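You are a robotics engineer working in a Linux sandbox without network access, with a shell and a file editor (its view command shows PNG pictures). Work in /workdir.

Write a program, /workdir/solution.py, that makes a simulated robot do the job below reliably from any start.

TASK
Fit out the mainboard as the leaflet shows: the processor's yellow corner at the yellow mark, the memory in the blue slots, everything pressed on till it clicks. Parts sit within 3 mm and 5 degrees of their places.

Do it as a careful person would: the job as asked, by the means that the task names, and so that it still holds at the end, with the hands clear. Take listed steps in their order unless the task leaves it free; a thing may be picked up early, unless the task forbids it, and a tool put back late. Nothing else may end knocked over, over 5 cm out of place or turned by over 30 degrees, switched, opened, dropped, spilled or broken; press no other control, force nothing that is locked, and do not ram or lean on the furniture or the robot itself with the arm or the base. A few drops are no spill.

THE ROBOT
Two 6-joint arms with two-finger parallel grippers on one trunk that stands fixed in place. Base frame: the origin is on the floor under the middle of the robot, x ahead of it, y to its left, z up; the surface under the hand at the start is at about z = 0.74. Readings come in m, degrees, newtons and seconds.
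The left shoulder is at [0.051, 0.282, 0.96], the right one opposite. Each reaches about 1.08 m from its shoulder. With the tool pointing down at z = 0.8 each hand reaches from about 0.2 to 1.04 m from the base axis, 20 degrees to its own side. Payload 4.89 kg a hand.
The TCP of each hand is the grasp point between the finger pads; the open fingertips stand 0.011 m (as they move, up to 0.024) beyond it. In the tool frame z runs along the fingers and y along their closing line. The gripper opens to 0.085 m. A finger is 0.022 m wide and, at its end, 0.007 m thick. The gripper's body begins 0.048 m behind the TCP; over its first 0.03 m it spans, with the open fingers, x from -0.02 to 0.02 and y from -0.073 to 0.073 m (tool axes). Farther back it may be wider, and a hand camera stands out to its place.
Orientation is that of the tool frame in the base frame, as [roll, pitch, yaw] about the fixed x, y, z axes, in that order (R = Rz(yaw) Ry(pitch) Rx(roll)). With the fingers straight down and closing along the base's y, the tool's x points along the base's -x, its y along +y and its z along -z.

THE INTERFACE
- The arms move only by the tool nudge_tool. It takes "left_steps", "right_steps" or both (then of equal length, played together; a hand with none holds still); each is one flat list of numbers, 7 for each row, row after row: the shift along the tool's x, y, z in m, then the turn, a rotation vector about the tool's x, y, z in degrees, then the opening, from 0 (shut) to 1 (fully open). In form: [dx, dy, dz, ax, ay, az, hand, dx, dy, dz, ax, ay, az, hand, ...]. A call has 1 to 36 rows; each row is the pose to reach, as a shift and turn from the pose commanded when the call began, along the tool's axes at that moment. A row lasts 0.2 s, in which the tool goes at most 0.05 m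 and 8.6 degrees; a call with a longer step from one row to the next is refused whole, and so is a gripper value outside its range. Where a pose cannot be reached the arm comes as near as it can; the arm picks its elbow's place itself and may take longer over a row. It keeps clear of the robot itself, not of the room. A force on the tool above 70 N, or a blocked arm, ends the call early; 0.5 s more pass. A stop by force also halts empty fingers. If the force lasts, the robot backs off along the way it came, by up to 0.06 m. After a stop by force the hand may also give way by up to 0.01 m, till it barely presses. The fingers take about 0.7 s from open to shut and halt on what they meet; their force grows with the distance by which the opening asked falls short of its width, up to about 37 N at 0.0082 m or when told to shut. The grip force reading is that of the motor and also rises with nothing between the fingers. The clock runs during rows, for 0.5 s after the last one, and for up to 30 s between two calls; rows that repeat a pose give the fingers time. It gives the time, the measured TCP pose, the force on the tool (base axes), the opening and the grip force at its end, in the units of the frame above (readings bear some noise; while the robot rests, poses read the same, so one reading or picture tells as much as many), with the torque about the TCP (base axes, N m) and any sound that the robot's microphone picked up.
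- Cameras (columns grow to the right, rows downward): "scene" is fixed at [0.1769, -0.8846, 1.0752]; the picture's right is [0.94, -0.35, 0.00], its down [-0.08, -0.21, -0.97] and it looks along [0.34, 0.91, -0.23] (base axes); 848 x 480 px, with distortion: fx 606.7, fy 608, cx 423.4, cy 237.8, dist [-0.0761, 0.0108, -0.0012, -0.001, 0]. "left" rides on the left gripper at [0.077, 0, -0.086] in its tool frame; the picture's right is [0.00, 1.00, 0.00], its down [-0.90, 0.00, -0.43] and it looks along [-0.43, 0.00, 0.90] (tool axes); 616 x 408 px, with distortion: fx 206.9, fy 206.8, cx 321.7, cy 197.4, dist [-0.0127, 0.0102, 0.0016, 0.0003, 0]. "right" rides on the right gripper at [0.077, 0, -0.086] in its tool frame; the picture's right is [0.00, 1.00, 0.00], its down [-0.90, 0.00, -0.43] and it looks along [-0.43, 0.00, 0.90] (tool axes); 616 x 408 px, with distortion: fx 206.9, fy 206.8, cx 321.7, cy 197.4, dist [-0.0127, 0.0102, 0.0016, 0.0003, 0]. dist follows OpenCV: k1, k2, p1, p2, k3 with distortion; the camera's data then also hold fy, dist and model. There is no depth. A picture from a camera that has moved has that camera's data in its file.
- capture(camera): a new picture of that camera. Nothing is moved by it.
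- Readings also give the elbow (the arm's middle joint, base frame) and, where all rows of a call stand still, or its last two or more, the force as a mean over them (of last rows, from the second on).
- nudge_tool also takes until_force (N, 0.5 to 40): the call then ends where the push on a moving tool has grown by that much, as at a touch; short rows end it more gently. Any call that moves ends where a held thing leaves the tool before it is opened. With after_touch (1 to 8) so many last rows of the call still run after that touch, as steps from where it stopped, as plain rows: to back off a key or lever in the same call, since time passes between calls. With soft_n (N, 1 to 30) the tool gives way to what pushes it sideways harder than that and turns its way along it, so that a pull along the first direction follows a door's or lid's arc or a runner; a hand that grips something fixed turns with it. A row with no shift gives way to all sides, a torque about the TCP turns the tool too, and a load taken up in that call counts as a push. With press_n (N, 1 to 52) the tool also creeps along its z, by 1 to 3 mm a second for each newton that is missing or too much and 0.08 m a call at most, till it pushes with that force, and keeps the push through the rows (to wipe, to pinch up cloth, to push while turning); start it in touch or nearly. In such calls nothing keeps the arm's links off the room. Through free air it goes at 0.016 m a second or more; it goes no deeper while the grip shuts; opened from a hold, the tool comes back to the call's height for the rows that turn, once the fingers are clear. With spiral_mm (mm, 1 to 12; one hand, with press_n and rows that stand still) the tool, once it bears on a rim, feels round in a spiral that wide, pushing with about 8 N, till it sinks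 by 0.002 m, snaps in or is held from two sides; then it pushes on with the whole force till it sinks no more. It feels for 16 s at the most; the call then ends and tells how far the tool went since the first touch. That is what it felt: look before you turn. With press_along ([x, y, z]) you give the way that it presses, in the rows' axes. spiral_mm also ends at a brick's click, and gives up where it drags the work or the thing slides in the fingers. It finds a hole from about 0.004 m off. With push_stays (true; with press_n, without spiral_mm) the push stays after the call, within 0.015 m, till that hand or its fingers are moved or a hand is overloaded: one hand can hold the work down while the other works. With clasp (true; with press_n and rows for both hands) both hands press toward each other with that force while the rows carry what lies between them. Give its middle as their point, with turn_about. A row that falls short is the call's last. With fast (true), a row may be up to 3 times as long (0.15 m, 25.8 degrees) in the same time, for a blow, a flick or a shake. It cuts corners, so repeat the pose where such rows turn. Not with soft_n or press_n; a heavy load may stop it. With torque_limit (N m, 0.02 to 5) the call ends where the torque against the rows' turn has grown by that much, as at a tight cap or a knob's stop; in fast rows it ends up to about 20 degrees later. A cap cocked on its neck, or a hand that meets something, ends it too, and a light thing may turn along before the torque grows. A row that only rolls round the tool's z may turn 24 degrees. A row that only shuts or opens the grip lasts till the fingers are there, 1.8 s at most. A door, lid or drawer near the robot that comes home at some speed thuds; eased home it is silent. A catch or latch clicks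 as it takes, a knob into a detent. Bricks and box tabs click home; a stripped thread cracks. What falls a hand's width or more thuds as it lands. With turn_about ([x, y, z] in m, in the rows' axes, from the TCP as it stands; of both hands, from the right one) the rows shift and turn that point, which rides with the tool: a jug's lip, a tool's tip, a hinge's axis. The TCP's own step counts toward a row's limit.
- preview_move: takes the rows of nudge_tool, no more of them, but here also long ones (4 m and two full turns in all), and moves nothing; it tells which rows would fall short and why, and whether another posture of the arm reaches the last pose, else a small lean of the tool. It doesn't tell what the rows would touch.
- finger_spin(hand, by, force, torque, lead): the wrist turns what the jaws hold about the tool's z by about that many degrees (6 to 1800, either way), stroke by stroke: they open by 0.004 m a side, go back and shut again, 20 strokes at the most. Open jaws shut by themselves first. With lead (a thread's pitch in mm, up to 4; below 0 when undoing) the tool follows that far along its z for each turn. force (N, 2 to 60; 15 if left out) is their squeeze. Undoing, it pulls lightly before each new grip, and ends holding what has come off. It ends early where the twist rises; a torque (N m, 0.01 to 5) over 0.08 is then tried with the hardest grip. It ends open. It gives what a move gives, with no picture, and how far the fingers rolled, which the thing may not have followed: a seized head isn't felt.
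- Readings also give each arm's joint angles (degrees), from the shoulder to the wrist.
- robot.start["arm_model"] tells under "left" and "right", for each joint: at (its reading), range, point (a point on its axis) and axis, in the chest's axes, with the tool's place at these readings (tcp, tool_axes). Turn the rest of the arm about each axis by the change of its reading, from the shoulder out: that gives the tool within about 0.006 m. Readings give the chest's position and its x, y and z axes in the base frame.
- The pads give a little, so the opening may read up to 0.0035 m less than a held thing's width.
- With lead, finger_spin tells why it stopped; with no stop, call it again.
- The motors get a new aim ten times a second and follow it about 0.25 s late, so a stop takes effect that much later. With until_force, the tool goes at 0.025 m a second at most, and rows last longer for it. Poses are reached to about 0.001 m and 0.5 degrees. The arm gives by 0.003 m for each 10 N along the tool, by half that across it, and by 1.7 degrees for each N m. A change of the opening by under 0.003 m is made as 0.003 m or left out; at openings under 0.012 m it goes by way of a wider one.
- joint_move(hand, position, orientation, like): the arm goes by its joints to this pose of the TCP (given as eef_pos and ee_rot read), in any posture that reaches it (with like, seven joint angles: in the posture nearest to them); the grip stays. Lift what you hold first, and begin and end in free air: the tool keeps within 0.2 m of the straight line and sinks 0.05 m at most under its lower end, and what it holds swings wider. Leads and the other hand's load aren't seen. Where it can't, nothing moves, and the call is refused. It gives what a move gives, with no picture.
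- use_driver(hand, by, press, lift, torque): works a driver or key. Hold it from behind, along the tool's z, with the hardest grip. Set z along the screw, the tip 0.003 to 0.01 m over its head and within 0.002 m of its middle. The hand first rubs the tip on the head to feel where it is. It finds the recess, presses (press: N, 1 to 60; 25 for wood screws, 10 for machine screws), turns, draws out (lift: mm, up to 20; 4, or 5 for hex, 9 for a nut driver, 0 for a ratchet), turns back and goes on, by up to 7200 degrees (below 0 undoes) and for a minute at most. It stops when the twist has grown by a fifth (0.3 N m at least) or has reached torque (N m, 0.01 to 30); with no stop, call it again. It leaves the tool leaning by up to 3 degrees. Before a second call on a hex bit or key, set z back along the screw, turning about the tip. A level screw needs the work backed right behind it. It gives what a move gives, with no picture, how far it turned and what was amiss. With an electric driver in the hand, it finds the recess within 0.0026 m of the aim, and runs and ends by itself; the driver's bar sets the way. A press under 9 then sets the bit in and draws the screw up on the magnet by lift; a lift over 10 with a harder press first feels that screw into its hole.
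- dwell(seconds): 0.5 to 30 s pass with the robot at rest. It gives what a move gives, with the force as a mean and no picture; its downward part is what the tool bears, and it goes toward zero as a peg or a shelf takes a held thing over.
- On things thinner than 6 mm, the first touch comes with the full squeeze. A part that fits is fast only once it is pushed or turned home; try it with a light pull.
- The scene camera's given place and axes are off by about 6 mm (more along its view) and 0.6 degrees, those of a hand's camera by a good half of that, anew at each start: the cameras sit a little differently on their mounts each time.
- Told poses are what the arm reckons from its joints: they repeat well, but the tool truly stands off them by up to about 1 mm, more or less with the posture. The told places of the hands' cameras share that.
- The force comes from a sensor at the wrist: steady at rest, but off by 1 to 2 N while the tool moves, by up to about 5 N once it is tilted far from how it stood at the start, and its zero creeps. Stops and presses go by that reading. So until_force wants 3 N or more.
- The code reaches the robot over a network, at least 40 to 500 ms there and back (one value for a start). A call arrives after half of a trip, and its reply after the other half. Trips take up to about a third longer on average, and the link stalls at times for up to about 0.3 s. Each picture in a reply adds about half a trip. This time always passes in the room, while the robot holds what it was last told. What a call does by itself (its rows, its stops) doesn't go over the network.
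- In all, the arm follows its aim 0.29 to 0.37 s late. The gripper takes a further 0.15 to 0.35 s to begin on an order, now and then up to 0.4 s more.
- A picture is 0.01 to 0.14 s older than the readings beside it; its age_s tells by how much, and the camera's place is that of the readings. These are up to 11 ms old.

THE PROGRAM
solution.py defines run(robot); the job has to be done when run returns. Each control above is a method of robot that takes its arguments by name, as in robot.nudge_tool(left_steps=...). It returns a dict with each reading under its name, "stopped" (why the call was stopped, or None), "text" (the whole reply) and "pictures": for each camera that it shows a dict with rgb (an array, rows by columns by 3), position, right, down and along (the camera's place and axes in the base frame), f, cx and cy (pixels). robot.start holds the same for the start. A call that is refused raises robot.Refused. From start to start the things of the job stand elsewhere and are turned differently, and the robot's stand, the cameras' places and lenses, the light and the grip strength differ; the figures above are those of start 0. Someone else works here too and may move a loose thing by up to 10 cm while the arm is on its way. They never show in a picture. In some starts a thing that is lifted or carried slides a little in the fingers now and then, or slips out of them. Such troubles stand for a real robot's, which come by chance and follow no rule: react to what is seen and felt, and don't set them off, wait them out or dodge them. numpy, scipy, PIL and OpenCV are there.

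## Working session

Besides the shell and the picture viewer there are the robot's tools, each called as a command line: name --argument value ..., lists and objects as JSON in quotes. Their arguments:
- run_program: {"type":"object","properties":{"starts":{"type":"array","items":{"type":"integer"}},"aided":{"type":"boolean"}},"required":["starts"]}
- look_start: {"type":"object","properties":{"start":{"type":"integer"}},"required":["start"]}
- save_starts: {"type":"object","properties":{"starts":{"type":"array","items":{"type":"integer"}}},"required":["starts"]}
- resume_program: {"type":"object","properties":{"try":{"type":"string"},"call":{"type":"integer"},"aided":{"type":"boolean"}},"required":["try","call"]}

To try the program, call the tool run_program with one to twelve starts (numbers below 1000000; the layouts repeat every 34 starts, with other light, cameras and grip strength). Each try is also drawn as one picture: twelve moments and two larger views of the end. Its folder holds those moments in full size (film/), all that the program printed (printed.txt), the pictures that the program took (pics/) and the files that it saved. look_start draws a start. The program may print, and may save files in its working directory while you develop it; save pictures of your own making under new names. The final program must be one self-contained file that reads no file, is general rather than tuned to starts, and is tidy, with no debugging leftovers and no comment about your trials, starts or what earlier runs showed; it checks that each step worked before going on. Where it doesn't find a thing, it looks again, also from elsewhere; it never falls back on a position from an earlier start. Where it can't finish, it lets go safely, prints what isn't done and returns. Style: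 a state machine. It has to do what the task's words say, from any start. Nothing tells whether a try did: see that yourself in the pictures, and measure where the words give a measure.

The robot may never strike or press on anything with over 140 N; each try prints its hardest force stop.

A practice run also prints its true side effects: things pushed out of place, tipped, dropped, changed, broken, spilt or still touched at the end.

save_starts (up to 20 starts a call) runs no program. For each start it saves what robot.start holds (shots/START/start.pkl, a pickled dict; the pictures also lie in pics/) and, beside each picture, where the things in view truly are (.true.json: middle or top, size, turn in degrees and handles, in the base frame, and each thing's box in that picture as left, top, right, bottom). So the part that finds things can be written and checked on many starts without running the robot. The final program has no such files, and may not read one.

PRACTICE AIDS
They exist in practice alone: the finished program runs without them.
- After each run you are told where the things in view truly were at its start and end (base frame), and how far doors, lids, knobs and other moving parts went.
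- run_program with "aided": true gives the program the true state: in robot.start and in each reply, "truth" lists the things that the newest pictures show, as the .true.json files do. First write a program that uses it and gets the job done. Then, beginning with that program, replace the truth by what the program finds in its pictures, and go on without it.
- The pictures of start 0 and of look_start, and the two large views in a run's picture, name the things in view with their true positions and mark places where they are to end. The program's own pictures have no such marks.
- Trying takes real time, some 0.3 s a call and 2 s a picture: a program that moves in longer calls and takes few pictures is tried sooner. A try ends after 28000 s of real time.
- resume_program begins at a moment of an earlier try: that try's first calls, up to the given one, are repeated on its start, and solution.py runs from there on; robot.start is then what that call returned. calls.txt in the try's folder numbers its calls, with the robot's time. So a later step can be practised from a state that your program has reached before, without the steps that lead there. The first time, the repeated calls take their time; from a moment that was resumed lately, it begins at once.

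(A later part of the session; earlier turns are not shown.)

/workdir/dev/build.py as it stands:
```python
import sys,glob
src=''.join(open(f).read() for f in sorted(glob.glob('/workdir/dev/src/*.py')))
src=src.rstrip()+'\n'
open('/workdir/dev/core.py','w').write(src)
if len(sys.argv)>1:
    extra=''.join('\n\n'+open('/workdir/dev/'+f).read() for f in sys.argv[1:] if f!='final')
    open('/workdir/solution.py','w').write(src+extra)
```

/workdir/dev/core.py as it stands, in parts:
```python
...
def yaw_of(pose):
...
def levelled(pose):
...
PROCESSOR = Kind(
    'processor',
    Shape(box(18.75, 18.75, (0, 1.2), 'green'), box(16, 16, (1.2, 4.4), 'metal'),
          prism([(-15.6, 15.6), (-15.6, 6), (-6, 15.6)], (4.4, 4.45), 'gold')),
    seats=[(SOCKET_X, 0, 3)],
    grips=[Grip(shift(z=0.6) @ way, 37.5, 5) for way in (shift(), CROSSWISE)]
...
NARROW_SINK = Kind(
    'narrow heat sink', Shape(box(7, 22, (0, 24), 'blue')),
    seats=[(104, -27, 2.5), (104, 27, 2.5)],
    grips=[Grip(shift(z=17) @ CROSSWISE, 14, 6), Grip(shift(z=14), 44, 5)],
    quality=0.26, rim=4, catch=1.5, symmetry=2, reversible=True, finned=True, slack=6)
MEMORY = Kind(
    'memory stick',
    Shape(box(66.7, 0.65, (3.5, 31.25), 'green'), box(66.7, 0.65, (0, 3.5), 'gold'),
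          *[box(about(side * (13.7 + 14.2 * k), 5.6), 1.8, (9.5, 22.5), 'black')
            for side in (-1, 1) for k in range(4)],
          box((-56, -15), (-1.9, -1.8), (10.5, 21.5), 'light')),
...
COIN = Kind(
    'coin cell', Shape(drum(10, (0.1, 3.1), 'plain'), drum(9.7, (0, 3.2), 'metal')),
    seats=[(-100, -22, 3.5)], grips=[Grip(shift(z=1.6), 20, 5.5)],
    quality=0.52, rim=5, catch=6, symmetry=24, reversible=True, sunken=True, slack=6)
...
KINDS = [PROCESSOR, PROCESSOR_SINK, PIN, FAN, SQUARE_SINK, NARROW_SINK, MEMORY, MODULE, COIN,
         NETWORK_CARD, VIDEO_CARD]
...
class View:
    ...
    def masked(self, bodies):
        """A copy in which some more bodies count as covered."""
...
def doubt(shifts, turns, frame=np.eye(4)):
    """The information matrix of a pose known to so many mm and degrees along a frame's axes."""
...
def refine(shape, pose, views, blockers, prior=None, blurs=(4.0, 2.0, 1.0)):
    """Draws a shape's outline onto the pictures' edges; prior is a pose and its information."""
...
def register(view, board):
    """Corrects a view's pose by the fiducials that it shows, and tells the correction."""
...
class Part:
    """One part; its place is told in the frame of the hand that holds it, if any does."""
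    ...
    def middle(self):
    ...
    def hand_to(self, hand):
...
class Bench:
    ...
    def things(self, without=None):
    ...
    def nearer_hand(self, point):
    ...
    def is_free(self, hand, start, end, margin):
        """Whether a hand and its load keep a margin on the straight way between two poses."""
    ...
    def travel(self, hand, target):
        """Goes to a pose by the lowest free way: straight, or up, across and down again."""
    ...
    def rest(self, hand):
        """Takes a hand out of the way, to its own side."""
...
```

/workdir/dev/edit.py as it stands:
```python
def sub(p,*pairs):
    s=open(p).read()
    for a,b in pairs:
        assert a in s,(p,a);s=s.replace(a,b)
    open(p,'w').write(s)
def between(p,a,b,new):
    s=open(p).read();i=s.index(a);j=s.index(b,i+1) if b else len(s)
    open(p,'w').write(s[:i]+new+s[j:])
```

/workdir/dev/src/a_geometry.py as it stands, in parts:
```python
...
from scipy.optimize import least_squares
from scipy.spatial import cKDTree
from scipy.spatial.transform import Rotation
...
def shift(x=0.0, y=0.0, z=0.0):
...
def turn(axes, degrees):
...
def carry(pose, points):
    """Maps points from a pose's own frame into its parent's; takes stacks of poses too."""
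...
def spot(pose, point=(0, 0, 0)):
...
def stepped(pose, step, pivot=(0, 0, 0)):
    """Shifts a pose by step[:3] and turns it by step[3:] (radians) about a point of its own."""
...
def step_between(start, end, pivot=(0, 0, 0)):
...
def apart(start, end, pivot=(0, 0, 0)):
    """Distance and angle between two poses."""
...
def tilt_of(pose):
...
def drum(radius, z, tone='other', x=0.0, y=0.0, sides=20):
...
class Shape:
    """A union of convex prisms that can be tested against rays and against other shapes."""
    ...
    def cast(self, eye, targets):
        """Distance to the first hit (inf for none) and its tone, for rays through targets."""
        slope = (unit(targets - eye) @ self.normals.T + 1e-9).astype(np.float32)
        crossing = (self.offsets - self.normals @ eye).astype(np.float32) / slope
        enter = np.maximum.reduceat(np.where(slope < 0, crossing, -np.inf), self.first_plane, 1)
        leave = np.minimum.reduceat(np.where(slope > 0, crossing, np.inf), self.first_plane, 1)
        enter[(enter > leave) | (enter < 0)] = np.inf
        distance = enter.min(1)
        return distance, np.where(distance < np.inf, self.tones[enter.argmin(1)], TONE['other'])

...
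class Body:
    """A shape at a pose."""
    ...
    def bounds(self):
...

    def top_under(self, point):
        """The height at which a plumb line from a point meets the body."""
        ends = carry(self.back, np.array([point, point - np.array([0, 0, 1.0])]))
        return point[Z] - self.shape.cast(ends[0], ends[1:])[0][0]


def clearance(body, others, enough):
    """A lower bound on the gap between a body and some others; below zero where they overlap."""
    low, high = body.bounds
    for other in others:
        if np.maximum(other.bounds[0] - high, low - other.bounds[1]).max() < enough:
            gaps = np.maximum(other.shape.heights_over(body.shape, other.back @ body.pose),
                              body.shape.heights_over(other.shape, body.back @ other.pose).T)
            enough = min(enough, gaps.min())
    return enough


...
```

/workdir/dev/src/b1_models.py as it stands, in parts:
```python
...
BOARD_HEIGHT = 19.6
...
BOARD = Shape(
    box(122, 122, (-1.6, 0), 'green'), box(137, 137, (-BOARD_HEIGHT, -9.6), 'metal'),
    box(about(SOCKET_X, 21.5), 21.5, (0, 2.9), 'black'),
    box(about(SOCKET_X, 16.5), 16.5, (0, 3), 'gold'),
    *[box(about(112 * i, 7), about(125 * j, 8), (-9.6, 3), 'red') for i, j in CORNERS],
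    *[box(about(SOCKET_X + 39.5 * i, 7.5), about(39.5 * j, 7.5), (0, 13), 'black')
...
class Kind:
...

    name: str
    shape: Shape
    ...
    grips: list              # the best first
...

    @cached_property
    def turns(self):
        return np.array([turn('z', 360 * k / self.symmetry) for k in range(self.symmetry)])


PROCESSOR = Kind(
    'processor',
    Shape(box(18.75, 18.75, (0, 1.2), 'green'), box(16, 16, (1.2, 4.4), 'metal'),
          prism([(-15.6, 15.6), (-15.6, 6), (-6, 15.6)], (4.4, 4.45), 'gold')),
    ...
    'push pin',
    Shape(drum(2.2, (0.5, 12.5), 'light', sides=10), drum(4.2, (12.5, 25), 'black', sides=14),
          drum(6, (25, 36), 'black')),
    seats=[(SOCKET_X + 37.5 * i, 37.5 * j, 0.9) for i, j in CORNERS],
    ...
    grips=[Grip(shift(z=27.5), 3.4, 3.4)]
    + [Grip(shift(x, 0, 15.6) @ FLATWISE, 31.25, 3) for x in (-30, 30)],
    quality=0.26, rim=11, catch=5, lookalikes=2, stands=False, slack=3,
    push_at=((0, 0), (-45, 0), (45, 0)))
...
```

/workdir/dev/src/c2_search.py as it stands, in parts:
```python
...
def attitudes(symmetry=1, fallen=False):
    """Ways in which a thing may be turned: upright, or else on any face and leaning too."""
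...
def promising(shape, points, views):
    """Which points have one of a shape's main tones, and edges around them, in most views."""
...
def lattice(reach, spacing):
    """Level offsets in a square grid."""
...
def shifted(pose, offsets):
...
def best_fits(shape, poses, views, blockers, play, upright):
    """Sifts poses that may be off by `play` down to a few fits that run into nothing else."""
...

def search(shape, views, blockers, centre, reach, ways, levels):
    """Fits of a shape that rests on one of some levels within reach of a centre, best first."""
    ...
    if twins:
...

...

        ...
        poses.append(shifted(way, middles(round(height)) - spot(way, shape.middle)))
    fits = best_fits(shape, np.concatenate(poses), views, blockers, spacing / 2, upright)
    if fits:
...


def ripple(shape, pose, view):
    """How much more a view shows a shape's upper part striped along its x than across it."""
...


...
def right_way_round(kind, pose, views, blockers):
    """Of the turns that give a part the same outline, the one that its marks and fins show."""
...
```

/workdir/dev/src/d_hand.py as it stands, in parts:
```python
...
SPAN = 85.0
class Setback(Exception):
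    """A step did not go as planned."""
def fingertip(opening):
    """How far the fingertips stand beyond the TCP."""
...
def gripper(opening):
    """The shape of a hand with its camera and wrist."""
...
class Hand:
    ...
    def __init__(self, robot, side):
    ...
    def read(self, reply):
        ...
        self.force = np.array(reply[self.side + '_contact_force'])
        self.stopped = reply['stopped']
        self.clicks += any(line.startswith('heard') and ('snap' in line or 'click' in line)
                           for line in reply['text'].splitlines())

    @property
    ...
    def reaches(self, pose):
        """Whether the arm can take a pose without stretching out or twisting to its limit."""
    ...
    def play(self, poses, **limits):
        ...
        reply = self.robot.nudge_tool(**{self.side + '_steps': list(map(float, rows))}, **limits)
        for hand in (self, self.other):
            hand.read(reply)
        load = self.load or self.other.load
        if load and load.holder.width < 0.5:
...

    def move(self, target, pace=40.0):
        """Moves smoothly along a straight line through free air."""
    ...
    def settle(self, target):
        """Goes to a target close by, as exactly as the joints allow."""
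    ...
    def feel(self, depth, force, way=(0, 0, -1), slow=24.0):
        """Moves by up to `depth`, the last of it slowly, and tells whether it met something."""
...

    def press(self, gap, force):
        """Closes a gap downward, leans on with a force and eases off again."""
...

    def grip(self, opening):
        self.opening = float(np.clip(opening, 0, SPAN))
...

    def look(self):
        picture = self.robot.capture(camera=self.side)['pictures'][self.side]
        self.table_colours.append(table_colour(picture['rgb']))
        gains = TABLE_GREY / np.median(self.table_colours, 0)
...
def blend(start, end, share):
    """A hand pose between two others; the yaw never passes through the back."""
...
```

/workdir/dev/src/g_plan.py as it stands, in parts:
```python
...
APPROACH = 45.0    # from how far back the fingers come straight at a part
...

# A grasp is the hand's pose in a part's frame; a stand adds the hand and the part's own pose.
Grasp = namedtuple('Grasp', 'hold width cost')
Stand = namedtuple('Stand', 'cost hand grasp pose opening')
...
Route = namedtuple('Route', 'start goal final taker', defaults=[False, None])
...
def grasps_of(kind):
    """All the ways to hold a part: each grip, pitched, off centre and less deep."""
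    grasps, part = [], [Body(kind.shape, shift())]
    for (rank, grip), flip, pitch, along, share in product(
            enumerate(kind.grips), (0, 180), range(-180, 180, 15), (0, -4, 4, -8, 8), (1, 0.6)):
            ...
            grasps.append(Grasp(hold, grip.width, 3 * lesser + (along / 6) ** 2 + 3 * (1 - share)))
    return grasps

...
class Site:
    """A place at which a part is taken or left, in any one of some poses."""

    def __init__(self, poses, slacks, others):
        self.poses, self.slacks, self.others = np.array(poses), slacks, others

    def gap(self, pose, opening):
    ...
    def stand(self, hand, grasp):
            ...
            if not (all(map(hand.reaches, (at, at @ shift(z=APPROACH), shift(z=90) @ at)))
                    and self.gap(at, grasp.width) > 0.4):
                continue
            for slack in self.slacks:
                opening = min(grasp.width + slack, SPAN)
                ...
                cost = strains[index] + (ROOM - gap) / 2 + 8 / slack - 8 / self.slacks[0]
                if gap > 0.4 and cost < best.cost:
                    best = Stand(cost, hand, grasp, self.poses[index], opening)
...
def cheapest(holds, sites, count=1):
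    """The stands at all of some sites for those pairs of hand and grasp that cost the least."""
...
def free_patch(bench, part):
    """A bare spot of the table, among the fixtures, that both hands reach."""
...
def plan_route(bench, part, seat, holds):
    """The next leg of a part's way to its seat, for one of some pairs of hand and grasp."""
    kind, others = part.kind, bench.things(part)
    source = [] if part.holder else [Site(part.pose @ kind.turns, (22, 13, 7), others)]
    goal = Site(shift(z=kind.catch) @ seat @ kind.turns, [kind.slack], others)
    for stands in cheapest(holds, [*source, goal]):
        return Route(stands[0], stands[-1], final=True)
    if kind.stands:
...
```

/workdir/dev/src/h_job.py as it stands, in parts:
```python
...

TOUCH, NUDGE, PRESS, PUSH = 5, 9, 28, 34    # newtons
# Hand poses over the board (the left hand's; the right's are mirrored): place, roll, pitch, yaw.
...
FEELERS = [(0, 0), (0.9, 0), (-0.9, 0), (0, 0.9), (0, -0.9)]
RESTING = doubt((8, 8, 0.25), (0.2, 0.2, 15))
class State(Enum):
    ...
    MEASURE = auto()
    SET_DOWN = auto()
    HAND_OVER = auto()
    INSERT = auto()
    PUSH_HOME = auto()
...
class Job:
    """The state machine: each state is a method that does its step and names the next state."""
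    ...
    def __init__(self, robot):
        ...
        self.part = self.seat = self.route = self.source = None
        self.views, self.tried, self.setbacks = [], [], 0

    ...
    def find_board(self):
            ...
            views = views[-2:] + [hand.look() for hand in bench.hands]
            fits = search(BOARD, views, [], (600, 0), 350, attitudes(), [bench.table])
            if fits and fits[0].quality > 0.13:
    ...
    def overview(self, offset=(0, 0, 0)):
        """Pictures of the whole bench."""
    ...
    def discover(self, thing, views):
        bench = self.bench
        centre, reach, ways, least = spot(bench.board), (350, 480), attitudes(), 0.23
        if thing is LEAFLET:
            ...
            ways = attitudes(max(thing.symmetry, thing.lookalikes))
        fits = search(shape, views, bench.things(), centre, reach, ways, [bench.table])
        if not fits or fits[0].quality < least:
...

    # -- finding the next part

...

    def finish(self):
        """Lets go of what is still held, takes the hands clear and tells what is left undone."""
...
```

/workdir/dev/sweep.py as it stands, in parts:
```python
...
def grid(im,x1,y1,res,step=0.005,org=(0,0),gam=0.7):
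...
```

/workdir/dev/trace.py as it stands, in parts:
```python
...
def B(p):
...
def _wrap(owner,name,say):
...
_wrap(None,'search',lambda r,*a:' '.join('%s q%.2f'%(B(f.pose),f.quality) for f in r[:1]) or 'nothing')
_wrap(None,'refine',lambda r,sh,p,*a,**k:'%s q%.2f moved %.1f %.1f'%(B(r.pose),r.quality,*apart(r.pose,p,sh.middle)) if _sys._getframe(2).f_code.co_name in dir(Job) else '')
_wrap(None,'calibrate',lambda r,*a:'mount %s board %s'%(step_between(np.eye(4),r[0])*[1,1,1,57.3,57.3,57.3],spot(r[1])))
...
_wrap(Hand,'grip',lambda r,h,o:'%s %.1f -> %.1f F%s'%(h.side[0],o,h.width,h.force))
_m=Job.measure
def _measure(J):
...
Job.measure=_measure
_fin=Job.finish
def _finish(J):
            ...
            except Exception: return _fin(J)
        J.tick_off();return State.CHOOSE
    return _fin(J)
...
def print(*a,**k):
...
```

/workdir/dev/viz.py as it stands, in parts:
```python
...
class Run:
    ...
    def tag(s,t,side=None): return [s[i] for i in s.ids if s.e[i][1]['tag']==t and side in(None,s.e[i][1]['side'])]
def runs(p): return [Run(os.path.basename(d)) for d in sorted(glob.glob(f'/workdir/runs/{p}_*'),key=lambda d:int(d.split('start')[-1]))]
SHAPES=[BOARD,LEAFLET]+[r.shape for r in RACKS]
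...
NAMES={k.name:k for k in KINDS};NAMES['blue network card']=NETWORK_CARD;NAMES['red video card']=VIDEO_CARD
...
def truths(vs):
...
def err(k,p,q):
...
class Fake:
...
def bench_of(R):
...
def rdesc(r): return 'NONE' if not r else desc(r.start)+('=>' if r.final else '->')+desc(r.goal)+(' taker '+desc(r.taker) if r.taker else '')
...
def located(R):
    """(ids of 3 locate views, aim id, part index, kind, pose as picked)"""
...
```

View /tmp/m.png

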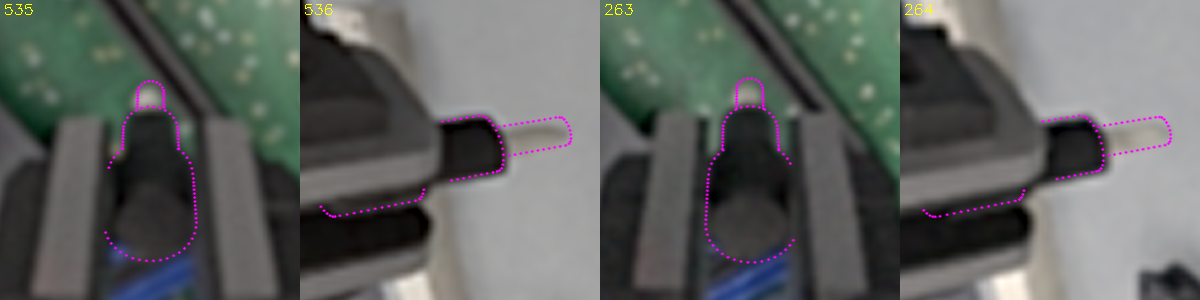

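```bash
cd /workdir/dev; cp -r src /tmp/src_before5; python3 - <<'EOF'
from edit import *
sub('src/a_geometry.py',
("from scipy.spatial import cKDTree","from scipy.spatial import ConvexHull, cKDTree"),
("(self.offsets - self.normals @ eye)","(self.offsets - eye @ self.normals.T)"),
('''    @cached_property
    def edges(self):''','''    @cached_property
    def facets(self):
        """The outward normals of the shape's hull, and each facet's distance from the middle."""
        planes = ConvexHull(self.corners - self.middle).equations
        return planes[:, :3], -planes[:, 3]

    @cached_property
    def edges(self):'''))
between('src/a_geometry.py','\n    def top_under(self','def clearance','''

def ground(points, bodies):
    """The heights at which plumb lines from some points first meet any of some bodies."""
    drops = np.full(len(points), np.inf)
    for body in bodies:
        over = np.all((points > body.bounds[0])[:, :2] & (points < body.bounds[1])[:, :2], 1)
        if over.any():
            starts = carry(body.back, points[over])
            drops[over] = np.minimum(drops[over], body.shape.cast(starts, starts - body.back[:3, Z])[0])
    return points[:, Z] - drops


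def fall_height(shape, pose, bodies):
    """How far a shape is above what lies under it."""
    points = carry(pose, np.vstack([shape.edges[0], shape.middle]))
    points[-1, Z] = points[:, Z].min()
    return np.min(points[:, Z] - ground(points + [0, 0, 4], bodies))


def bedded(shape, pose, bodies):
    """The nearest pose in which a shape stands upright or lies on a face, on ground if that is close."""
    normals, heights = shape.facets
    face = normals[np.argmin(np.where(normals @ pose[Z, :3] < -0.94, heights, np.inf))]
    if tilt_of(pose) < 20:
        face = 0, 0, -1
    for _ in range(3):
        pose = stepped(pose, [0, 0, 0, *np.cross(pose[:3, :3] @ face, (0, 0, -1))], shape.middle)
    drop = fall_height(shape, pose, bodies)
    return shift(z=-drop) @ pose if abs(drop) < 2.6 else pose


''')
sub('src/b1_models.py',
('''    Shape(drum(2.2, (0.5, 12.5), 'light', sides=10), drum(4.2, (12.5, 25), 'black', sides=14),
          drum(6, (25, 36), 'black')),''','''    Shape(drum(1.7, (1, 12.3), 'light', sides=10), drum(4.2, (12.3, 25), 'black', sides=14),
          drum(6, (25, 35.6), 'black')),'''),
("31.25, 3) for x in (-30, 30)],","31.25, 3) for x in (-28, 28, 0, -54, 54)],"),
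("rim=11, catch=5, lookalikes=2","rim=11, catch=6, lookalikes=2"),
)
between('src/c2_search.py','def search(','    fits = best_fits(shape, np.concatenate(poses)','''def resting_poses(shape, views, blockers, grid, ways, aloft):
    """Poses worth a closer look: on the grid's level and, if aloft, on top of other things too."""
    table, poses = grid[0, Z], []
    floor = np.maximum(ground(grid + [0, 0, 85], blockers if aloft else []), table)
    depths = [round(-carry(way, shape.corners - shape.middle)[:, Z].min()) for way in ways]
    for level in 6.6 * np.unique(np.round((floor - table) / 6.6)):
        borne = cKDTree(grid[floor > table + level - 4]).query(grid)[0] < 0.5 * shape.radius
        middles = {}
        for depth in set(depths):
            points = grid[borne & (floor < table + level + depth + 4)] + [0, 0, level + depth]
            middles[depth] = points[promising(shape, points, views)]
        poses += [shifted(way, middles[depth] - spot(way, shape.middle))
                  for way, depth in zip(ways, depths)]
    return np.concatenate(poses)


def search(shape, views, blockers, centre, reach, ways, aloft=False):
    """Fits of a shape within reach of a point of the table, best first."""
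    upright = all(tilt_of(way) < 1 for way in ways)
    twins = [Body(shape.wrapping, body.pose) for body in blockers if body.shape is shape]
    if twins:
        views = [view.masked(twins) for view in views]
    spacing = max(3.5, shape.radius / 7)
    poses = resting_poses(shape, views, blockers, lattice(reach, spacing) + centre, ways, aloft)
''')
sub('src/c2_search.py',("best_fits(shape, np.concatenate(poses), views, blockers, spacing / 2","best_fits(shape, poses, views, blockers, spacing / 2"))
sub('src/d_hand.py',
('''        self.stopped = reply['stopped']
        self.clicks +=''','''        self.stopped = reply['stopped']

    def listen(self, reply):
        self.clicks +='''),
('''        for hand in (self, self.other):
            hand.read(reply)
''','''        self.listen(reply)
        for hand in (self, self.other):
            hand.read(reply)
'''),
('''        picture = self.robot.capture(camera=self.side)['pictures'][self.side]
''','''        reply = self.robot.capture(camera=self.side)
        self.listen(reply)
        picture = reply['pictures'][self.side]
'''))
between('src/d_hand.py','    def press(','    def grip(','''    def press(self, level, forces):
        """Presses down to a level, with one force after another, and tells whether it clicked."""
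        clicks = self.clicks
        for force in forces:
            self.feel(max(spot(self.pose)[Z] - level + self.GIVE * force, 3), force, slow=36)
            if self.clicks > clicks or spot(self.pose)[Z] < level - 4:
                break
        return self.clicks > clicks

    def draw(self, height, force):
        """Draws the load upward, gently at first, and tells whether it came free."""
        start = self.pose
        self.play([shift(z=z) @ start for z in (*range(1, 9), height / 2, height, height)],
                  until_force=force)
        return not self.stopped

    def rub(self, offset, radius):
        """Slides what lies under the fingertips by an offset and once around, touching lightly."""
        start, end = self.pose, shift(*offset, -2.5) @ self.pose
        line = [blend(shift(z=-2.5) @ start, end, share) for share in np.linspace(0, 1, 6)]
        ring = [shift(radius * np.cos(angle), radius * np.sin(angle)) @ end
                for angle in np.linspace(0, 3 * np.pi, 18)]
        self.play([line[0], *line, *ring, end, end, shift(z=3) @ end], until_force=20)

''')
sub('src/g_plan.py',
('''Grasp = namedtuple('Grasp', 'hold width cost')''','''Grasp = namedtuple('Grasp', 'hold width cost scant', defaults=[0, False])'''),
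("# A grasp is the hand's pose in a part's frame; a stand adds the hand and the part's own pose.","# A grasp is the hand's pose in a part's frame; a scant one takes a thin part off the ground.\n# A stand adds the hand and the part's own pose."),
("(22, 13, 7), others)]","(22, 13, 7, 4), others)]"),
('''    goal = Site(shift(z=kind.catch) @ seat @ kind.turns, [kind.slack], others)
    for stands in cheapest(holds, [*source, goal]):''','''    goal = Site(shift(z=kind.catch) @ seat @ kind.turns, [kind.slack], others)
    tight = Site(goal.poses, goal.slacks, others, least=-1)
    for stands in cheapest(holds, [tight] if part.holder else [*source, goal]):'''),
('''    def __init__(self, poses, slacks, others):
        self.poses, self.slacks, self.others = np.array(poses), slacks, others
''','''    def __init__(self, poses, slacks, others, least=0.4):
        self.poses, self.slacks, self.others, self.least = np.array(poses), slacks, others, least
'''),
("self.gap(at, grasp.width) > 0.4","self.gap(at, grasp.width) > self.least"),
("if gap > 0.4 and","if gap > self.least and"),
("for slack in self.slacks:","for slack in self.slacks[grasp.scant and len(self.slacks) > 1:]:"),
)
sub('src/g_plan.py',("for slack in self.slacks[grasp.scant and len(self.slacks) > 1:]:","for slack in self.slacks:"))
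between('src/g_plan.py','    for (rank, grip), flip','    return grasps','''    for grip in kind.grips:
        lesser = abs(grip.width - kind.grips[0].width) > 2
        for flip, pitch, along, depth in product((0, 180), range(-180, 180, 15), (0, -4, 4, -8, 8),
                                                 (grip.depth, 0.6 * grip.depth, 0.5)):
            hold = (grip.frame @ turn('z', flip) @ turn('y', pitch)
                    @ shift(along, 0, fingertip(grip.width) - depth))
            if clearance(Body(gripper(grip.width + 1.5), hold), part, 1) > 0.2:
                cost = 3 * lesser + (along / 6) ** 2 + 8 * (1 - depth / grip.depth) ** 2
                grasps.append(Grasp(hold, grip.width, cost, scant=depth < 2))
''')
EOF
cat > /tmp/new_tail.py <<'EOF'
    # -- finding the next part

    def choose(self):
        if not self.todo:
            return State.FINISH
        kind, place = self.todo[0]
        self.seat = self.bench.board @ shift(*place)
        self.part = min((part for part in self.bench.parts if part.kind is kind and not part.seated),
                        key=lambda part: norm(part.middle - spot(self.seat)))
        self.source, self.tried = self.part.pose, []
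        self.setbacks = self.pushes = 0
        return State.LOCATE

    def locate(self):
        part, kind = self.part, self.part.kind
        for count, guess in enumerate(self.guesses()):
            self.views = self.look_around(spot(guess, kind.shape.middle), 55, 85)
            fit = self.fit_at(guess, self.views)
            miss = apart(fit.pose, guess, kind.shape.middle)[0]
            undisturbed = count == 0 and miss < 4 and not self.setbacks
            least = kind.quality * (0.7 if undisturbed else np.clip(1.1 - 0.1 * self.setbacks, 0.7, 1))
            if fit.quality > least and miss < 14:
                part.pose = right_way_round(kind, fit.pose, self.views, self.bench.things(part))
                return State.PUSH_HOME if self.at_seat() and self.pushes < 3 else State.PICK
        raise Setback('it is not in sight')

    def guesses(self):
        """Poses that the part may have: as last known, then as found in ever wider searches."""
        yield self.part.pose
        yield from self.finds(self.views, self.part.middle, 110)
        for place in (self.part.middle, spot(self.source)):
            yield from self.finds(self.look_around(place, 90, 150), place, 170)
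        yield from self.finds(self.overview(), spot(self.bench.board), (350, 480))

    def finds(self, views, place, reach):
        """The likeliest poses of the part around a place, standing or fallen."""
        kind, others = self.part.kind, self.bench.things(self.part)
        centre, symmetry = (*place[:2], self.bench.table), max(kind.symmetry, kind.lookalikes)
        if kind.stands:
            fits = search(kind.shape, views, others, centre, reach, attitudes(symmetry))
            yield from (fit.pose for fit in fits[:1] if fit.quality > 1.3 * kind.quality)
        fits = search(kind.shape, views, others, centre, reach, attitudes(symmetry, True), aloft=True)
        fits = [fit for fit in fits if fit.quality > 0.7 * kind.quality]
        elsewhere = [fit for fit in fits if apart(fit.pose, fits[0].pose, kind.shape.middle)[0] > 15]
        yield from (fit.pose for fit in fits[:1] + elsewhere[:1])

    def look_around(self, point, spread, height):
        """Pictures of a place from three sides, by the nearer hand."""
        bench, views = self.bench, []
        hand = bench.nearer_hand(point)
        bench.rest(hand.other)
        hand.opening = SPAN
        places = [point + [x, hand.outward * y, height]
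                  for x, y in ((40 + spread / 2, spread), (40 + spread / 2, -spread), (50 - spread, 0))]
        for place in places:
            for up, back in sorted(product(range(0, 150, 20), range(0, 240, 30)), key=sum):
                pose = shift(*place + [-back, 0, up])
                if hand.reaches(shift(z=40) @ pose) and bench.is_free(hand, pose, pose, 22):
                    bench.travel(hand, pose)
                    views.append(hand.look())
                    break
        return views

    def fit_at(self, guess, views):
        """Fits the part near a guess; as resting flat unless the pictures clearly say no."""
        shape, others = self.part.kind.shape, self.bench.things(self.part)
        free = refine(shape, guess, views, others)
        beside = shift(*step_between(guess, free.pose, shape.middle)[:2]) @ guess
        starts = [bedded(shape, pose, others) for pose in (guess, beside, free.pose)]
        fits = [refine(shape, pose, views, others, (pose, RESTING)) for pose in starts] + [free]
        return fits[np.argmax(np.multiply([fit.quality for fit in fits], (1.3, 1.3, 1.15, 1)))]

    def seat_for(self, pose):
        """The seat, turned so as to be nearest to a pose of the part."""
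        return min(self.seat @ self.part.kind.turns, key=lambda seat: apart(seat, pose)[1])

    def at_seat(self):
        """Whether the part is so close to its seat that it can be pressed home from there."""
        part, seat = self.part, self.seat_for(self.part.pose)
        offset, play = spot(part.pose) - spot(seat), 6 if part.kind.sunken else 2.5
        return (norm(offset[:2]) < play and offset[Z] < part.kind.catch + 2
                and apart(seat, part.pose)[1] < 2.5 * play)

    # -- taking it

    def pick(self):
        part, bench = self.part, self.bench
        holds, nearer, at_seat = [], bench.nearer_hand(part.middle), self.at_seat()
        for hand, grasp in product(bench.hands, grasps_of(part.kind)):
            failures = sum(1.0 + 0.7 * np.allclose(grasp.hold[:3, :3], old.hold[:3, :3])
                           for old in self.tried[1:] if old.width == grasp.width)
            holds.append((hand, grasp._replace(cost=grasp.cost + failures + (hand is not nearer))))
        self.route = plan_route(bench, part, self.seat, holds)
        if not self.route:
            raise Setback('the fingers cannot get at it')
        stand = self.route.start
        self.source = part.pose = stand.pose
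        self.tried.append(stand.grasp)
        if len(self.tried) > self.PATIENCE:
            return State.FINISH
        bench.rest(stand.hand.other)
        self.aim(stand)
        self.seize(stand)
        if not stand.hand.draw(30, PULL):
            part.hand_to(None)
            if not at_seat:
                raise Setback('it does not come free')
            self.let_go(stand.hand, stand.opening)
            return self.tick_off()
        self.pushes = 0
        return self.next_leg() if tilt_of(stand.pose) < 3 else State.MEASURE

    def aim(self, stand):
        """Brings the open hand before the part, and makes sure that the part is still there."""
        hand, part, others = stand.hand, self.part, self.bench.things(self.part)
        hand.opening = stand.opening
        self.bench.travel(hand, part.pose @ stand.grasp.hold @ shift(z=APPROACH))
        prior = part.pose, doubt((0.25, 0.5, 0.05), 0.1, hand.pose)
        fit = refine(part.kind.shape, part.pose, [hand.look()], others, prior, (2.0, 1.0))
        if fit.quality < 0.4 * part.kind.quality and not part.holder and self.setbacks < 2:
            raise Setback('it is no longer where it was seen')
        if apart(fit.pose, part.pose)[0] < 2:
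            part.pose = fit.pose
        hand.settle(part.pose @ stand.grasp.hold @ shift(z=APPROACH))

    def seize(self, stand):
        hand, grasp, kind = stand.hand, stand.grasp, self.part.kind
        target, scant = self.part.pose @ grasp.hold, grasp.scant and not self.part.holder
        if hand.feel(APPROACH + 6 * scant, TOUCH, -target[:3, Z], slow=14 + 6 * scant):
            if spot(inv(target) @ hand.pose)[Z] > 2.5:
                raise Setback('the fingers met something on their way')
            # The fingertips advance as they shut; around a thin part they are to brush the ground.
            advance = fingertip(grasp.width) - fingertip(stand.opening)
            hand.play([shift(z=-1.5 if scant else advance + 0.3) @ hand.pose] * 2)
        hand.grip(0)
        widths = [grip.width for grip in kind.grips] if kind.sunken else [grasp.width]
        if hand.width < 0.5 or not any(-2.2 < hand.width - width < 2.6 for width in widths):
            raise Setback(f'the fingers closed to {hand.width:.1f} mm instead of {grasp.width} mm')
        self.part.hand_to(hand)

    def measure(self):
        """Holds the part over the board, where both cameras see how it sits in the fingers."""
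        part, bench = self.part, self.bench
        hand, shape, side = part.holder, part.kind.shape, -part.holder.outward
        station = bench.board @ shift(-65, 0, 105)
        facing = turn('z', side * (35 if hand.width < 15 and shape.radius > 40 else 55))
        pose = station @ facing @ shift(*-spot(part.place, shape.middle))
        while not bench.is_free(hand, pose, pose, 12) and pose[Z, 3] < bench.table + 300:
            station, pose = shift(z=15) @ station, shift(z=15) @ pose
        bench.travel(hand, pose)
        hand.other.opening = 15
        bench.travel(hand.other, station @ shift(40, side * 100, -15) @ turn('x', -side * 40)
                     @ shift(z=fingertip(0)))
        views = [hand.look(), hand.other.look()]
        held = register(views[0], bench.board) @ hand.pose
        register(views[1], bench.board)
        bench.rest(hand.other)
        fit = fit_in_hand(shape, held, part.place, views)
        if fit.quality < 0.6 * part.kind.quality:
            return State.LAY_DOWN
        part.place = inv(held) @ right_way_round(part.kind, fit.pose, views, [])
        return self.next_leg()

    def next_leg(self):
        """Plans on from the way in which the part now sits in the fingers."""
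        part, hand = self.part, self.part.holder
        self.route = plan_route(self.bench, part, self.seat, [(hand, Grasp(inv(part.place), hand.width))])
        if not self.route:
            return State.LAY_DOWN
        if self.route.final:
            return State.INSERT
        return State.HAND_OVER if self.route.taker else State.SET_DOWN

    # -- changing the grasp

    def set_down(self):
        goal = self.route.goal
        self.bench.travel(goal.hand, shift(z=45) @ goal.pose @ goal.grasp.hold)
        if not goal.hand.feel(53, TOUCH):
            raise Setback('it does not meet the table')
        self.let_go(goal.hand, goal.opening)
        self.source = self.part.pose = goal.pose
        return State.LOCATE

    def lay_down(self):
        """Puts whatever the hand holds on a bare spot of the table, whichever way up."""
        part, hand = self.part, self.part.holder
        self.bench.rest(hand.other)
        self.bench.travel(hand, shift(z=140) @ free_patch(self.bench, part))
        hand.move(shift(z=30 - fall_height(part.kind.shape, part.pose, self.bench.things(part))) @ hand.pose)
        hand.feel(50, TOUCH, slow=36)
        self.let_go(hand, hand.width + 14)
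        self.source = part.pose
        return State.LOCATE

    def hand_over(self):
        giver, taker = self.route.goal, self.route.taker
        self.bench.travel(giver.hand, giver.pose @ giver.grasp.hold)
        taker.hand.opening = taker.opening
        self.bench.travel(taker.hand, self.part.pose @ taker.grasp.hold @ shift(z=2 * APPROACH))
        taker.hand.move(self.part.pose @ taker.grasp.hold @ shift(z=APPROACH))
        self.aim(taker)
        self.seize(taker)
        self.let_go(giver.hand, giver.opening, 2 * APPROACH)
        self.bench.rest(giver.hand)
        return State.MEASURE

    @staticmethod
    def let_go(hand, opening, distance=APPROACH):
        if hand.load:
            sunken = hand.load.kind.sunken
            hand.load.hand_to(None)
            if sunken:
                hand.grip(hand.width + 0.8)    # the pads guide it down
        hand.grip(opening)
        hand.feel(distance, 20, hand.pose[:3, Z], slow=0)

    # -- fitting it

    def insert(self):
        """Lowers the part into its seat and, where the fingers have room, presses it home."""
        part, goal = self.part, self.route.goal
        hand, kind = goal.hand, part.kind
        seated = shift(z=-kind.catch) @ goal.pose
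        self.bench.travel(hand, shift(z=kind.rim + 16) @ seated @ goal.grasp.hold)
        home = inv(register(hand.look(), self.bench.board)) @ seated @ goal.grasp.hold
        level, clicks = spot(home)[Z], hand.clicks
        for x, y in FEELERS if self.setbacks else FEELERS[:1]:
            hand.settle(shift(x, y, kind.rim + 9) @ home)
            if not hand.feel(kind.rim + 17, TOUCH if kind.sunken else NUDGE):
                raise Setback('it does not meet its seat')
            height = spot(hand.pose)[Z] - level
            if hand.clicks > clicks:
                break
            if height < kind.catch + 1.5:
                if kind.sunken:
                    hand.settle(shift(x, y, height + 0.6) @ home)
                    break
                if (hand.press(level, PRESSES if kind.clicks else PRESSES[:1])
                        or spot(hand.pose)[Z] - level < max(height - 2, 1)):
                    break
            hand.move(shift(z=8) @ hand.pose)
        else:
            raise Setback(f'it stands {height:.1f} mm above its seat')
        self.let_go(hand, goal.opening)
        self.source = part.pose = seated
        return self.tick_off() if kind.clicks and hand.clicks > clicks else State.PUSH_HOME

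    def push_home(self):
        """Presses the part on with the shut fingers; without a click, touch and sight decide."""
        part, bench, kind = self.part, self.bench, self.part.kind
        hand = min(bench.hands, key=lambda hand: norm(spot(hand.pose) - part.middle))
        seat, others = self.seat_for(part.pose), bench.things(part)
        offset = step_between(seat, part.pose, kind.shape.middle)[:2] * kind.sunken
        clicks, heights = hand.clicks, []
        self.pushes += 1
        bench.rest(hand.other)
        hand.grip(0)
        for x, y in kind.push_at:
            home = pushing_pose(hand, kind, seat, (x, y), others)
            level = spot(home)[Z]
            bench.travel(hand, shift(*offset, kind.rim + 6) @ home)
            if hand.feel(kind.rim + 12, TOUCH) and kind.sunken and self.pushes > 1:
                hand.rub(-offset, self.pushes - 0.5)
                hand.feel(8, TOUCH)
            if spot(hand.pose)[Z] - level < (kind.catch + 2 if kind.clicks else 1):
                hand.press(level, PUSHES if kind.clicks else PRESSES[-1:])
            heights.append(spot(hand.pose)[Z] - level)
            hand.move(shift(z=APPROACH) @ home)
            if kind.clicks and hand.clicks > clicks:
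                return self.tick_off()
        view = hand.look()
        register(view, bench.board)
        distance, angle = apart(refine(kind.shape, seat, [view], others, (seat, RESTING)).pose, seat)
        if not -3 < max(heights) < 0.7 or distance > 2 or angle > 3:
            raise Setback(f'it is {max(heights):.1f} mm above and {distance:.1f} mm beside its place')
        return self.tick_off()

    def tick_off(self):
        self.part.pose, self.part.seated = self.seat_for(self.part.pose), True
        self.todo.pop(0)
        return State.CHOOSE

    # -- when things go wrong, and at the end

    def recover(self):
        """Frees the empty hands, and takes the part up again from wherever it is now."""
        part = self.part
        for hand in self.bench.hands:
            if not hand.load and spot(hand.pose)[Z] < self.bench.table + 240:
                self.let_go(hand, max(hand.opening, hand.width + 5 * (hand.opening == 0)))
        if not part:
            return State.FIND_BOARD
        if part.holder:
            self.bench.rest(part.holder.other)
            part.holder.draw(25, PULL)
            return State.MEASURE
        if norm(step_between(part.pose, self.source)[:2]) < 3:
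            part.pose = self.source
        else:
            drop = fall_height(part.kind.shape, part.pose, self.bench.things(part))
            part.pose = shift(z=-drop) @ part.pose
        return State.LOCATE

EOF
python3 - <<'EOF'
from edit import *
between('src/h_job.py','    # -- finding the next part','    def finish(self)',open('/tmp/new_tail.py').read())
sub('src/h_job.py',
("TOUCH, NUDGE, PRESS, PUSH = 5, 9, 28, 34    # newtons","TOUCH, NUDGE, PULL = 5, 9, 30    # newtons\nPRESSES, PUSHES = (14, 21, 28), (22, 34)    # newtons, with a part in the fingers and under them"),
("    SET_DOWN = auto()\n","    SET_DOWN = auto()\n    LAY_DOWN = auto()\n"),
("self.views, self.tried, self.setbacks = [], [], 0","self.views, self.tried = [], []\n        self.setbacks = self.pushes = 0"),
("search(BOARD, views, [], (600, 0), 350, attitudes(), [bench.table])","search(BOARD, views, [], (600, 0, bench.table), 350, attitudes())"),
("        centre, reach, ways, least = spot(bench.board), (350, 480), attitudes(), 0.23","        centre = spot(bench.board, (0, 0, -BOARD_HEIGHT))\n        reach, ways, least = (350, 480), attitudes(), 0.23"),
("centre, reach, ways, [bench.table])","centre, reach, ways)"))
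s=open('src/g_plan.py').read().rstrip()+'''


def pushing_pose(hand, kind, seat, point, others):
    """Where a shut hand stands when its fingertips are on a point of a seated part's top."""
    top = ground(np.array([[*point, 200.0]]), [Body(kind.shape, shift())])[0]
    holds = [(hand, Grasp(shift(*point, top) @ turn('z', yaw) @ lean @ shift(z=fingertip(0)), 0))
             for yaw in (45, 135, 225, 315) for lean in (shift(), turn('y', -15) @ shift(10))]
    for stand, in cheapest(holds, [Site([shift(z=1) @ seat], [1], others)]):
        return seat @ stand.grasp.hold
    raise Setback('the fingers cannot get at it to press it')


'''
open('src/g_plan.py','w').write(s)
s=open('src/c2_search.py').read().replace('def ripple(','''def fit_in_hand(shape, hand_pose, place, views):
    """Fits a held part, which may have slid or swung between the pads since it had that place."""
    play, pinch = doubt((3, 0.15, 4), (0.4, 6, 0.15), hand_pose), spot(inv(place), (0, 0, -17))
    starts = [hand_pose @ stepped(place, [0, 0, -slide, 0, swing, 0], pinch)
              for slide, swing in product((0, 5, 10, -4), (0, -0.2, 0.2))]

    def merit(fit):
        distance, angle = apart(fit.pose, starts[0], pinch)
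        return fit.quality / (1 + distance / 40 + angle / 150)

    return max((refine(shape, start, views, [], (start, play)) for start in starts), key=merit)


def ripple(''')
open('src/c2_search.py','w').write(s)
between('trace.py','_m=Job.measure','_fin=Job.finish',"""_wrap(None,'fit_in_hand',lambda r,sh,h,p,v:'change %s q%.2f'%(step_between(p,inv(h)@r.pose,sh.middle)*[1,1,1,57.3,57.3,57.3],r.quality))
_wrap(Job,'fit_at',lambda r,J,g,v:'%s q%.2f moved %.1f %.1f'%(B(r.pose),r.quality,*apart(r.pose,g,J.part.kind.shape.middle)))
_wrap(Hand,'draw',lambda r,h,*a:'%s %s w%.1f'%(r,B(h.pose),h.width))
_wrap(Hand,'rub',lambda r,h,*a:'%s %s %s'%(a,B(h.pose),h.stopped))
""")
sub('trace.py',("if _sys._getframe(2).f_code.co_name in dir(Job) else ''","if _sys._getframe(2).f_code.co_name in ('aim','push_home') else ''"))
EOF
python3 build.py && python3 -c "import core"
```

```text
(no output)
```

```bash
cd /workdir/dev; python3 - <<'EOF'
from edit import *
sub('trace.py',("J.tick_off();return State.CHOOSE","J.part.seated=True;J.todo.pop(0);return State.CHOOSE"))
open('viz.py','a').write('''

def job_at(l,j):
    """a Job as it stood at a logged view, with part j in work"""
    Fake.Refused=KeyError;J=Job(Fake);b=J.bench;b.board=l['board'];b.table=spot(b.board)[Z]-19.6
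    b.fixtures=[Body(SHAPES[s],p) for s,p in l['fixtures']];b.parts=[Part(KINDS[k],p.copy(),None,s) for k,p,h,s in l['parts']]
    for h in b.hands: h.reading=shift(420,h.outward*480,1000)
    J.part=b.parts[j];k=J.part.kind;J.seat=b.board@shift(*k.seats[min(sum(p.seated for p in b.parts if p.kind is k),len(k.seats)-1)]);J.source=J.part.pose
    return J
def Bd(J,p): p=inv(J.bench.board)@p;return '[%.1f %.1f %.1f y%.1f t%.1f]'%(*spot(p,J.part.kind.shape.middle),yaw_of(p),tilt_of(p))
''')
EOF
./py <<'EOF'
import collections
S=collections.defaultdict(list)
for R in runs('013'):
    done=set()
    for ids,aim,j,k,p in located(R):
        if j in done: continue
        done.add(j);vs=[R[i] for i in ids];J=job_at(vs[0].l,j);g=J.part.pose
        if apart(g,p,k.shape.middle)[0]>10: g=p
        f=J.fit_at(g,vs);T=[q for kk,q,t in truths(vs[-1:]) if kk is k]
        e=min((err(k,f.pose,q) for q in T),key=lambda e:norm(e[:3])) if T else np.r_[0,0,0,tilt_of(f.pose),0]
        S[k.name].append([f.quality,*e]);R.c={}
for k,v in S.items():
    v=np.array(v);print('%-20s'%k,len(v),'q min %.2f med %.2f'%(v[:,0].min(),np.median(v[:,0])),'thr',NAMES[k].quality,'z',v[:,3].min().round(1),v[:,3].max().round(1),'tilt max %.1f'%v[:,4].max())
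EOF
```

```text
processor            5 q min 0.53 med 0.58 thr 0.33 z 0.4 2.0 tilt max 0.1
processor heat sink  6 q min 0.53 med 0.57 thr 0.36 z -1.0 1.0 tilt max 0.2
push pin             24 q min 0.66 med 0.72 thr 0.36 z 0.1 1.7 tilt max 0.1
cooler fan           6 q min 0.52 med 0.61 thr 0.36 z 0.2 1.9 tilt max 0.1
square heat sink     6 q min 0.34 med 0.42 thr 0.26 z 0.0 0.0 tilt max 0.2
narrow heat sink     12 q min 0.41 med 0.49 thr 0.26 z -21.5 2.0 tilt max 0.2
memory stick         24 q min 0.31 med 0.43 thr 0.26 z -0.7 1.0 tilt max 0.2
security module      6 q min 0.44 med 0.51 thr 0.28 z 0.2 1.6 tilt max 0.2
coin cell            6 q min 0.81 med 0.88 thr 0.52 z -0.1 1.6 tilt max 0.0
network card         6 q min 0.41 med 0.46 thr 0.24 z -0.2 1.3 tilt max 0.3
video card           6 q min 0.49 med 0.55 thr 0.24 z 0.5 2.8 tilt max 0.5
```

```bash
cd /workdir/dev; cat > /tmp/t2.py <<'EOF'
from viz import *
R=Run('013_start24');L=[R.e[i][1] for i in R.ids]
seen=set()
for ids,aim,j,k,p in located(R):
    l=R.e[ids[0]][1]
    if j in seen or (k in (NARROW_SINK,) and k in seen): continue
    seen|={j,k}
    J=job_at(l,j);b=J.bench;sh=k.shape
    for q in b.parts:
        if q.seated and q.kind is MEMORY: q.pose=b.board@shift(*MEMORY.seats[[x for x in b.parts if x.kind is MEMORY].index(q)])
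    P=free_patch(b,J.part);out=[];t=time.time()
    for nm,a in (('up',shift()),('x+',turn('x',90)),('x-',turn('x',-90)),('y+',turn('y',90)),('y-',turn('y',-90)),('dn',turn('x',180))):
        ext=np.ptp(carry(a,sh.corners),axis=0)
        if ext[2]>1.8*ext[:2].min() or (k.symmetry>4 and nm in('x-','y+','y-')) or (k.symmetry==2 and '-' in nm): continue
        s=''
        for yaw in (10,100,190,280):
            pose=P@shift(z=60)@turn('z',yaw)@a@shift(*-sh.middle);pose=bedded(sh,pose,b.things(J.part));pose=shift(z=-fall_height(sh,pose,b.things(J.part)))@pose
            if k is COIN: pose=levelled(pose)@shift(z=b.table-pose[2,3])
            J.part.pose=pose;r=plan_route(b,J.part,J.seat,list(product(b.hands,grasps_of(k))))
            s+='.' if not r else 'D' if r.final else 'H' if r.taker else 'S'
        out.append(nm+':'+s)
    print('%-20s'%k.name,*out,'%.0fs'%(time.time()-t),flush=True)
EOF
OMP_NUM_THREADS=1 PYTHONPATH=$PYTHONPATH:/workdir/dev timeout 560 python3 /tmp/t2.py
```

```text
processor            up:DDDD dn:.... 15s
processor heat sink  up:DDDD dn:.... 3s
push pin             x+:DDDD 4s
push pin             x+:DDDD 4s
push pin             x+:DDDD 4s
push pin             x+:DDDD 4s
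cooler fan           up:DDDD dn:.... 12s
square heat sink     up:DDDD dn:.... 18s
narrow heat sink     up:DDDD y+:SSSS dn:.... 21s
memory stick         x+:HHHH x-:HHHH 12s
memory stick         x+:HHHH x-:HHHH 13s
memory stick         x+:HHHH x-:HHHH 12s
memory stick         x+:HHHH x-:HHHH 12s
security module      y+:HHHH y-:HHHH 8s
coin cell            up:DDDD dn:DDDD 15s
network card         y+:HHHH y-:HHHH 4s
video card           y+:HHHH y-:HHHH 5s
```

```bash
cd /workdir/dev; python3 - <<'EOF'
from edit import *
between('src/g_plan.py','    if kind.stands:\n        patch','    givers = ','''    if kind.stands:
        # It is set down upright or, if it is upside down, on an edge from which it tips upright.
        patch, tipping = free_patch(bench, part), [turn('zx', (spin, 70)) for spin in (0, 90, 180, 270)]
        for leans in [[shift()], tipping][:1 + (tilt_of(part.pose) > 100)]:
            poses = [patch @ turn('z', yaw) @ shift(z=-carry(lean, kind.shape.corners)[:, Z].min()) @ lean
                     for yaw, lean in product(range(0, 360, 45), leans)]
            for stands in cheapest(holds, [*source, Site(poses, [kind.slack + 6], others)]):
                return Route(stands[0], stands[-1])
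''')
EOF
python3 build.py; sed -i 's/if j in seen or (k in (NARROW_SINK,) and k in seen): continue/if k in seen or not k.stands or k is COIN: continue/; s/1\.8\*ext/4.1*ext/' /tmp/t2.py; OMP_NUM_THREADS=1 PYTHONPATH=$PYTHONPATH:/workdir/dev timeout 560 python3 /tmp/t2.py &
cat > /tmp/t3.py <<'EOF'
from viz import *
for n,k in (('0',PROCESSOR),('14',PROCESSOR),('19',PROCESSOR),('18',COIN)):
    R=Run('010_start'+n);vs=R.tag(k.name)[:3];Fake.Refused=KeyError;J=Job(Fake);J.bench=b=bench_of(R);J.part=[p for p in b.parts if p.kind is k][0];J.seat=b.board@shift(*k.seats[0])
    t=time.time();f=J.fit_at(J.part.pose,vs);print(n,'first',Bd(J,f.pose),'%.2f'%f.quality)
    for g in J.finds(vs,J.part.middle,110):
        f=J.fit_at(g,vs);J.part.pose=right_way_round(k,f.pose,vs,b.things(J.part));print('  ',Bd(J,J.part.pose),'%.2f'%f.quality,'%.0fs'%(time.time()-t),rdesc(plan_route(b,J.part,J.seat,list(product(b.hands,grasps_of(k))))))
EOF
OMP_NUM_THREADS=1 PYTHONPATH=$PYTHONPATH:/workdir/dev timeout 560 python3 /tmp/t3.py; wait
```

```text
processor            up:DDDD dn:.... 14s
processor heat sink  up:DDDD x+:DDDD y+:DDDD dn:.... 3s
cooler fan           up:DDDD x+:DSDD x-:DDDD y+:DDSD y-:DSSS dn:SSSS 9s
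0 first [-141.9 -212.8 -11.9 y-17.6 t31.5] 0.15
   [-145.8 -227.0 -6.2 y-0.9 t24.1] 0.55 7s r(w38 o60 y89 t24 c1.9+0.4)=>r(w38 o46 y90 t0 c1.2+0.4)
14 first [-151.3 -213.1 -3.4 y-7.9 t0.0] 0.10
   [-152.8 -223.4 -3.8 y0.3 t30.2] 0.59 7s r(w38 o60 y-90 t30 c2.5+0.0)=>r(w38 o46 y-90 t0 c1.5+0.0)
19 first [-146.6 -213.7 -3.2 y-4.4 t0.1] 0.12
   [-147.6 -223.7 -3.3 y-0.2 t29.6] 0.55 7s r(w38 o60 y90 t30 c2.5+0.0)=>r(w38 o46 y90 t0 c0.8+0.0)
   [-147.4 -194.0 -6.1 y-91.2 t41.2] 0.27 7s r(w38 o60 y-91 t26 c2.1+1.3)=>r(w38 o46 y0 t15 c1.0+1.3)
18 first [-142.9 -274.0 -4.1 y-3.6 t0.0] 0.17
   [-160.8 -266.7 -6.6 y33.2 t50.3] 0.81 4s r(w20 o42 y-12 t20 c1.3+1.7)=>r(w20 o26 y-0 t30 c3.7+1.7)
square heat sink     up:DDDD x+:DDDD y+:DDDD dn:.... 20s
narrow heat sink     up:DDDD x+:DDDD y+:SSSS dn:S.S. 16s
```

```bash
cd /workdir/dev; sed -i "s/turn('zx', (spin, 70))/turn('zx', (spin, 75))/" src/g_plan.py; python3 build.py harness.py trace.py; sed -i 's/if ext\[2\]>/if nm!="dn" or ext[2]>/' /tmp/t2.py; OMP_NUM_THREADS=1 PYTHONPATH=$PYTHONPATH:/workdir/dev timeout 560 python3 /tmp/t2.py
```

```text
processor            dn:.... 12s
processor heat sink  dn:.... 2s
cooler fan           dn:SSSS 2s
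square heat sink     dn:SSSS 4s
narrow heat sink     dn:S.S. 10s
```

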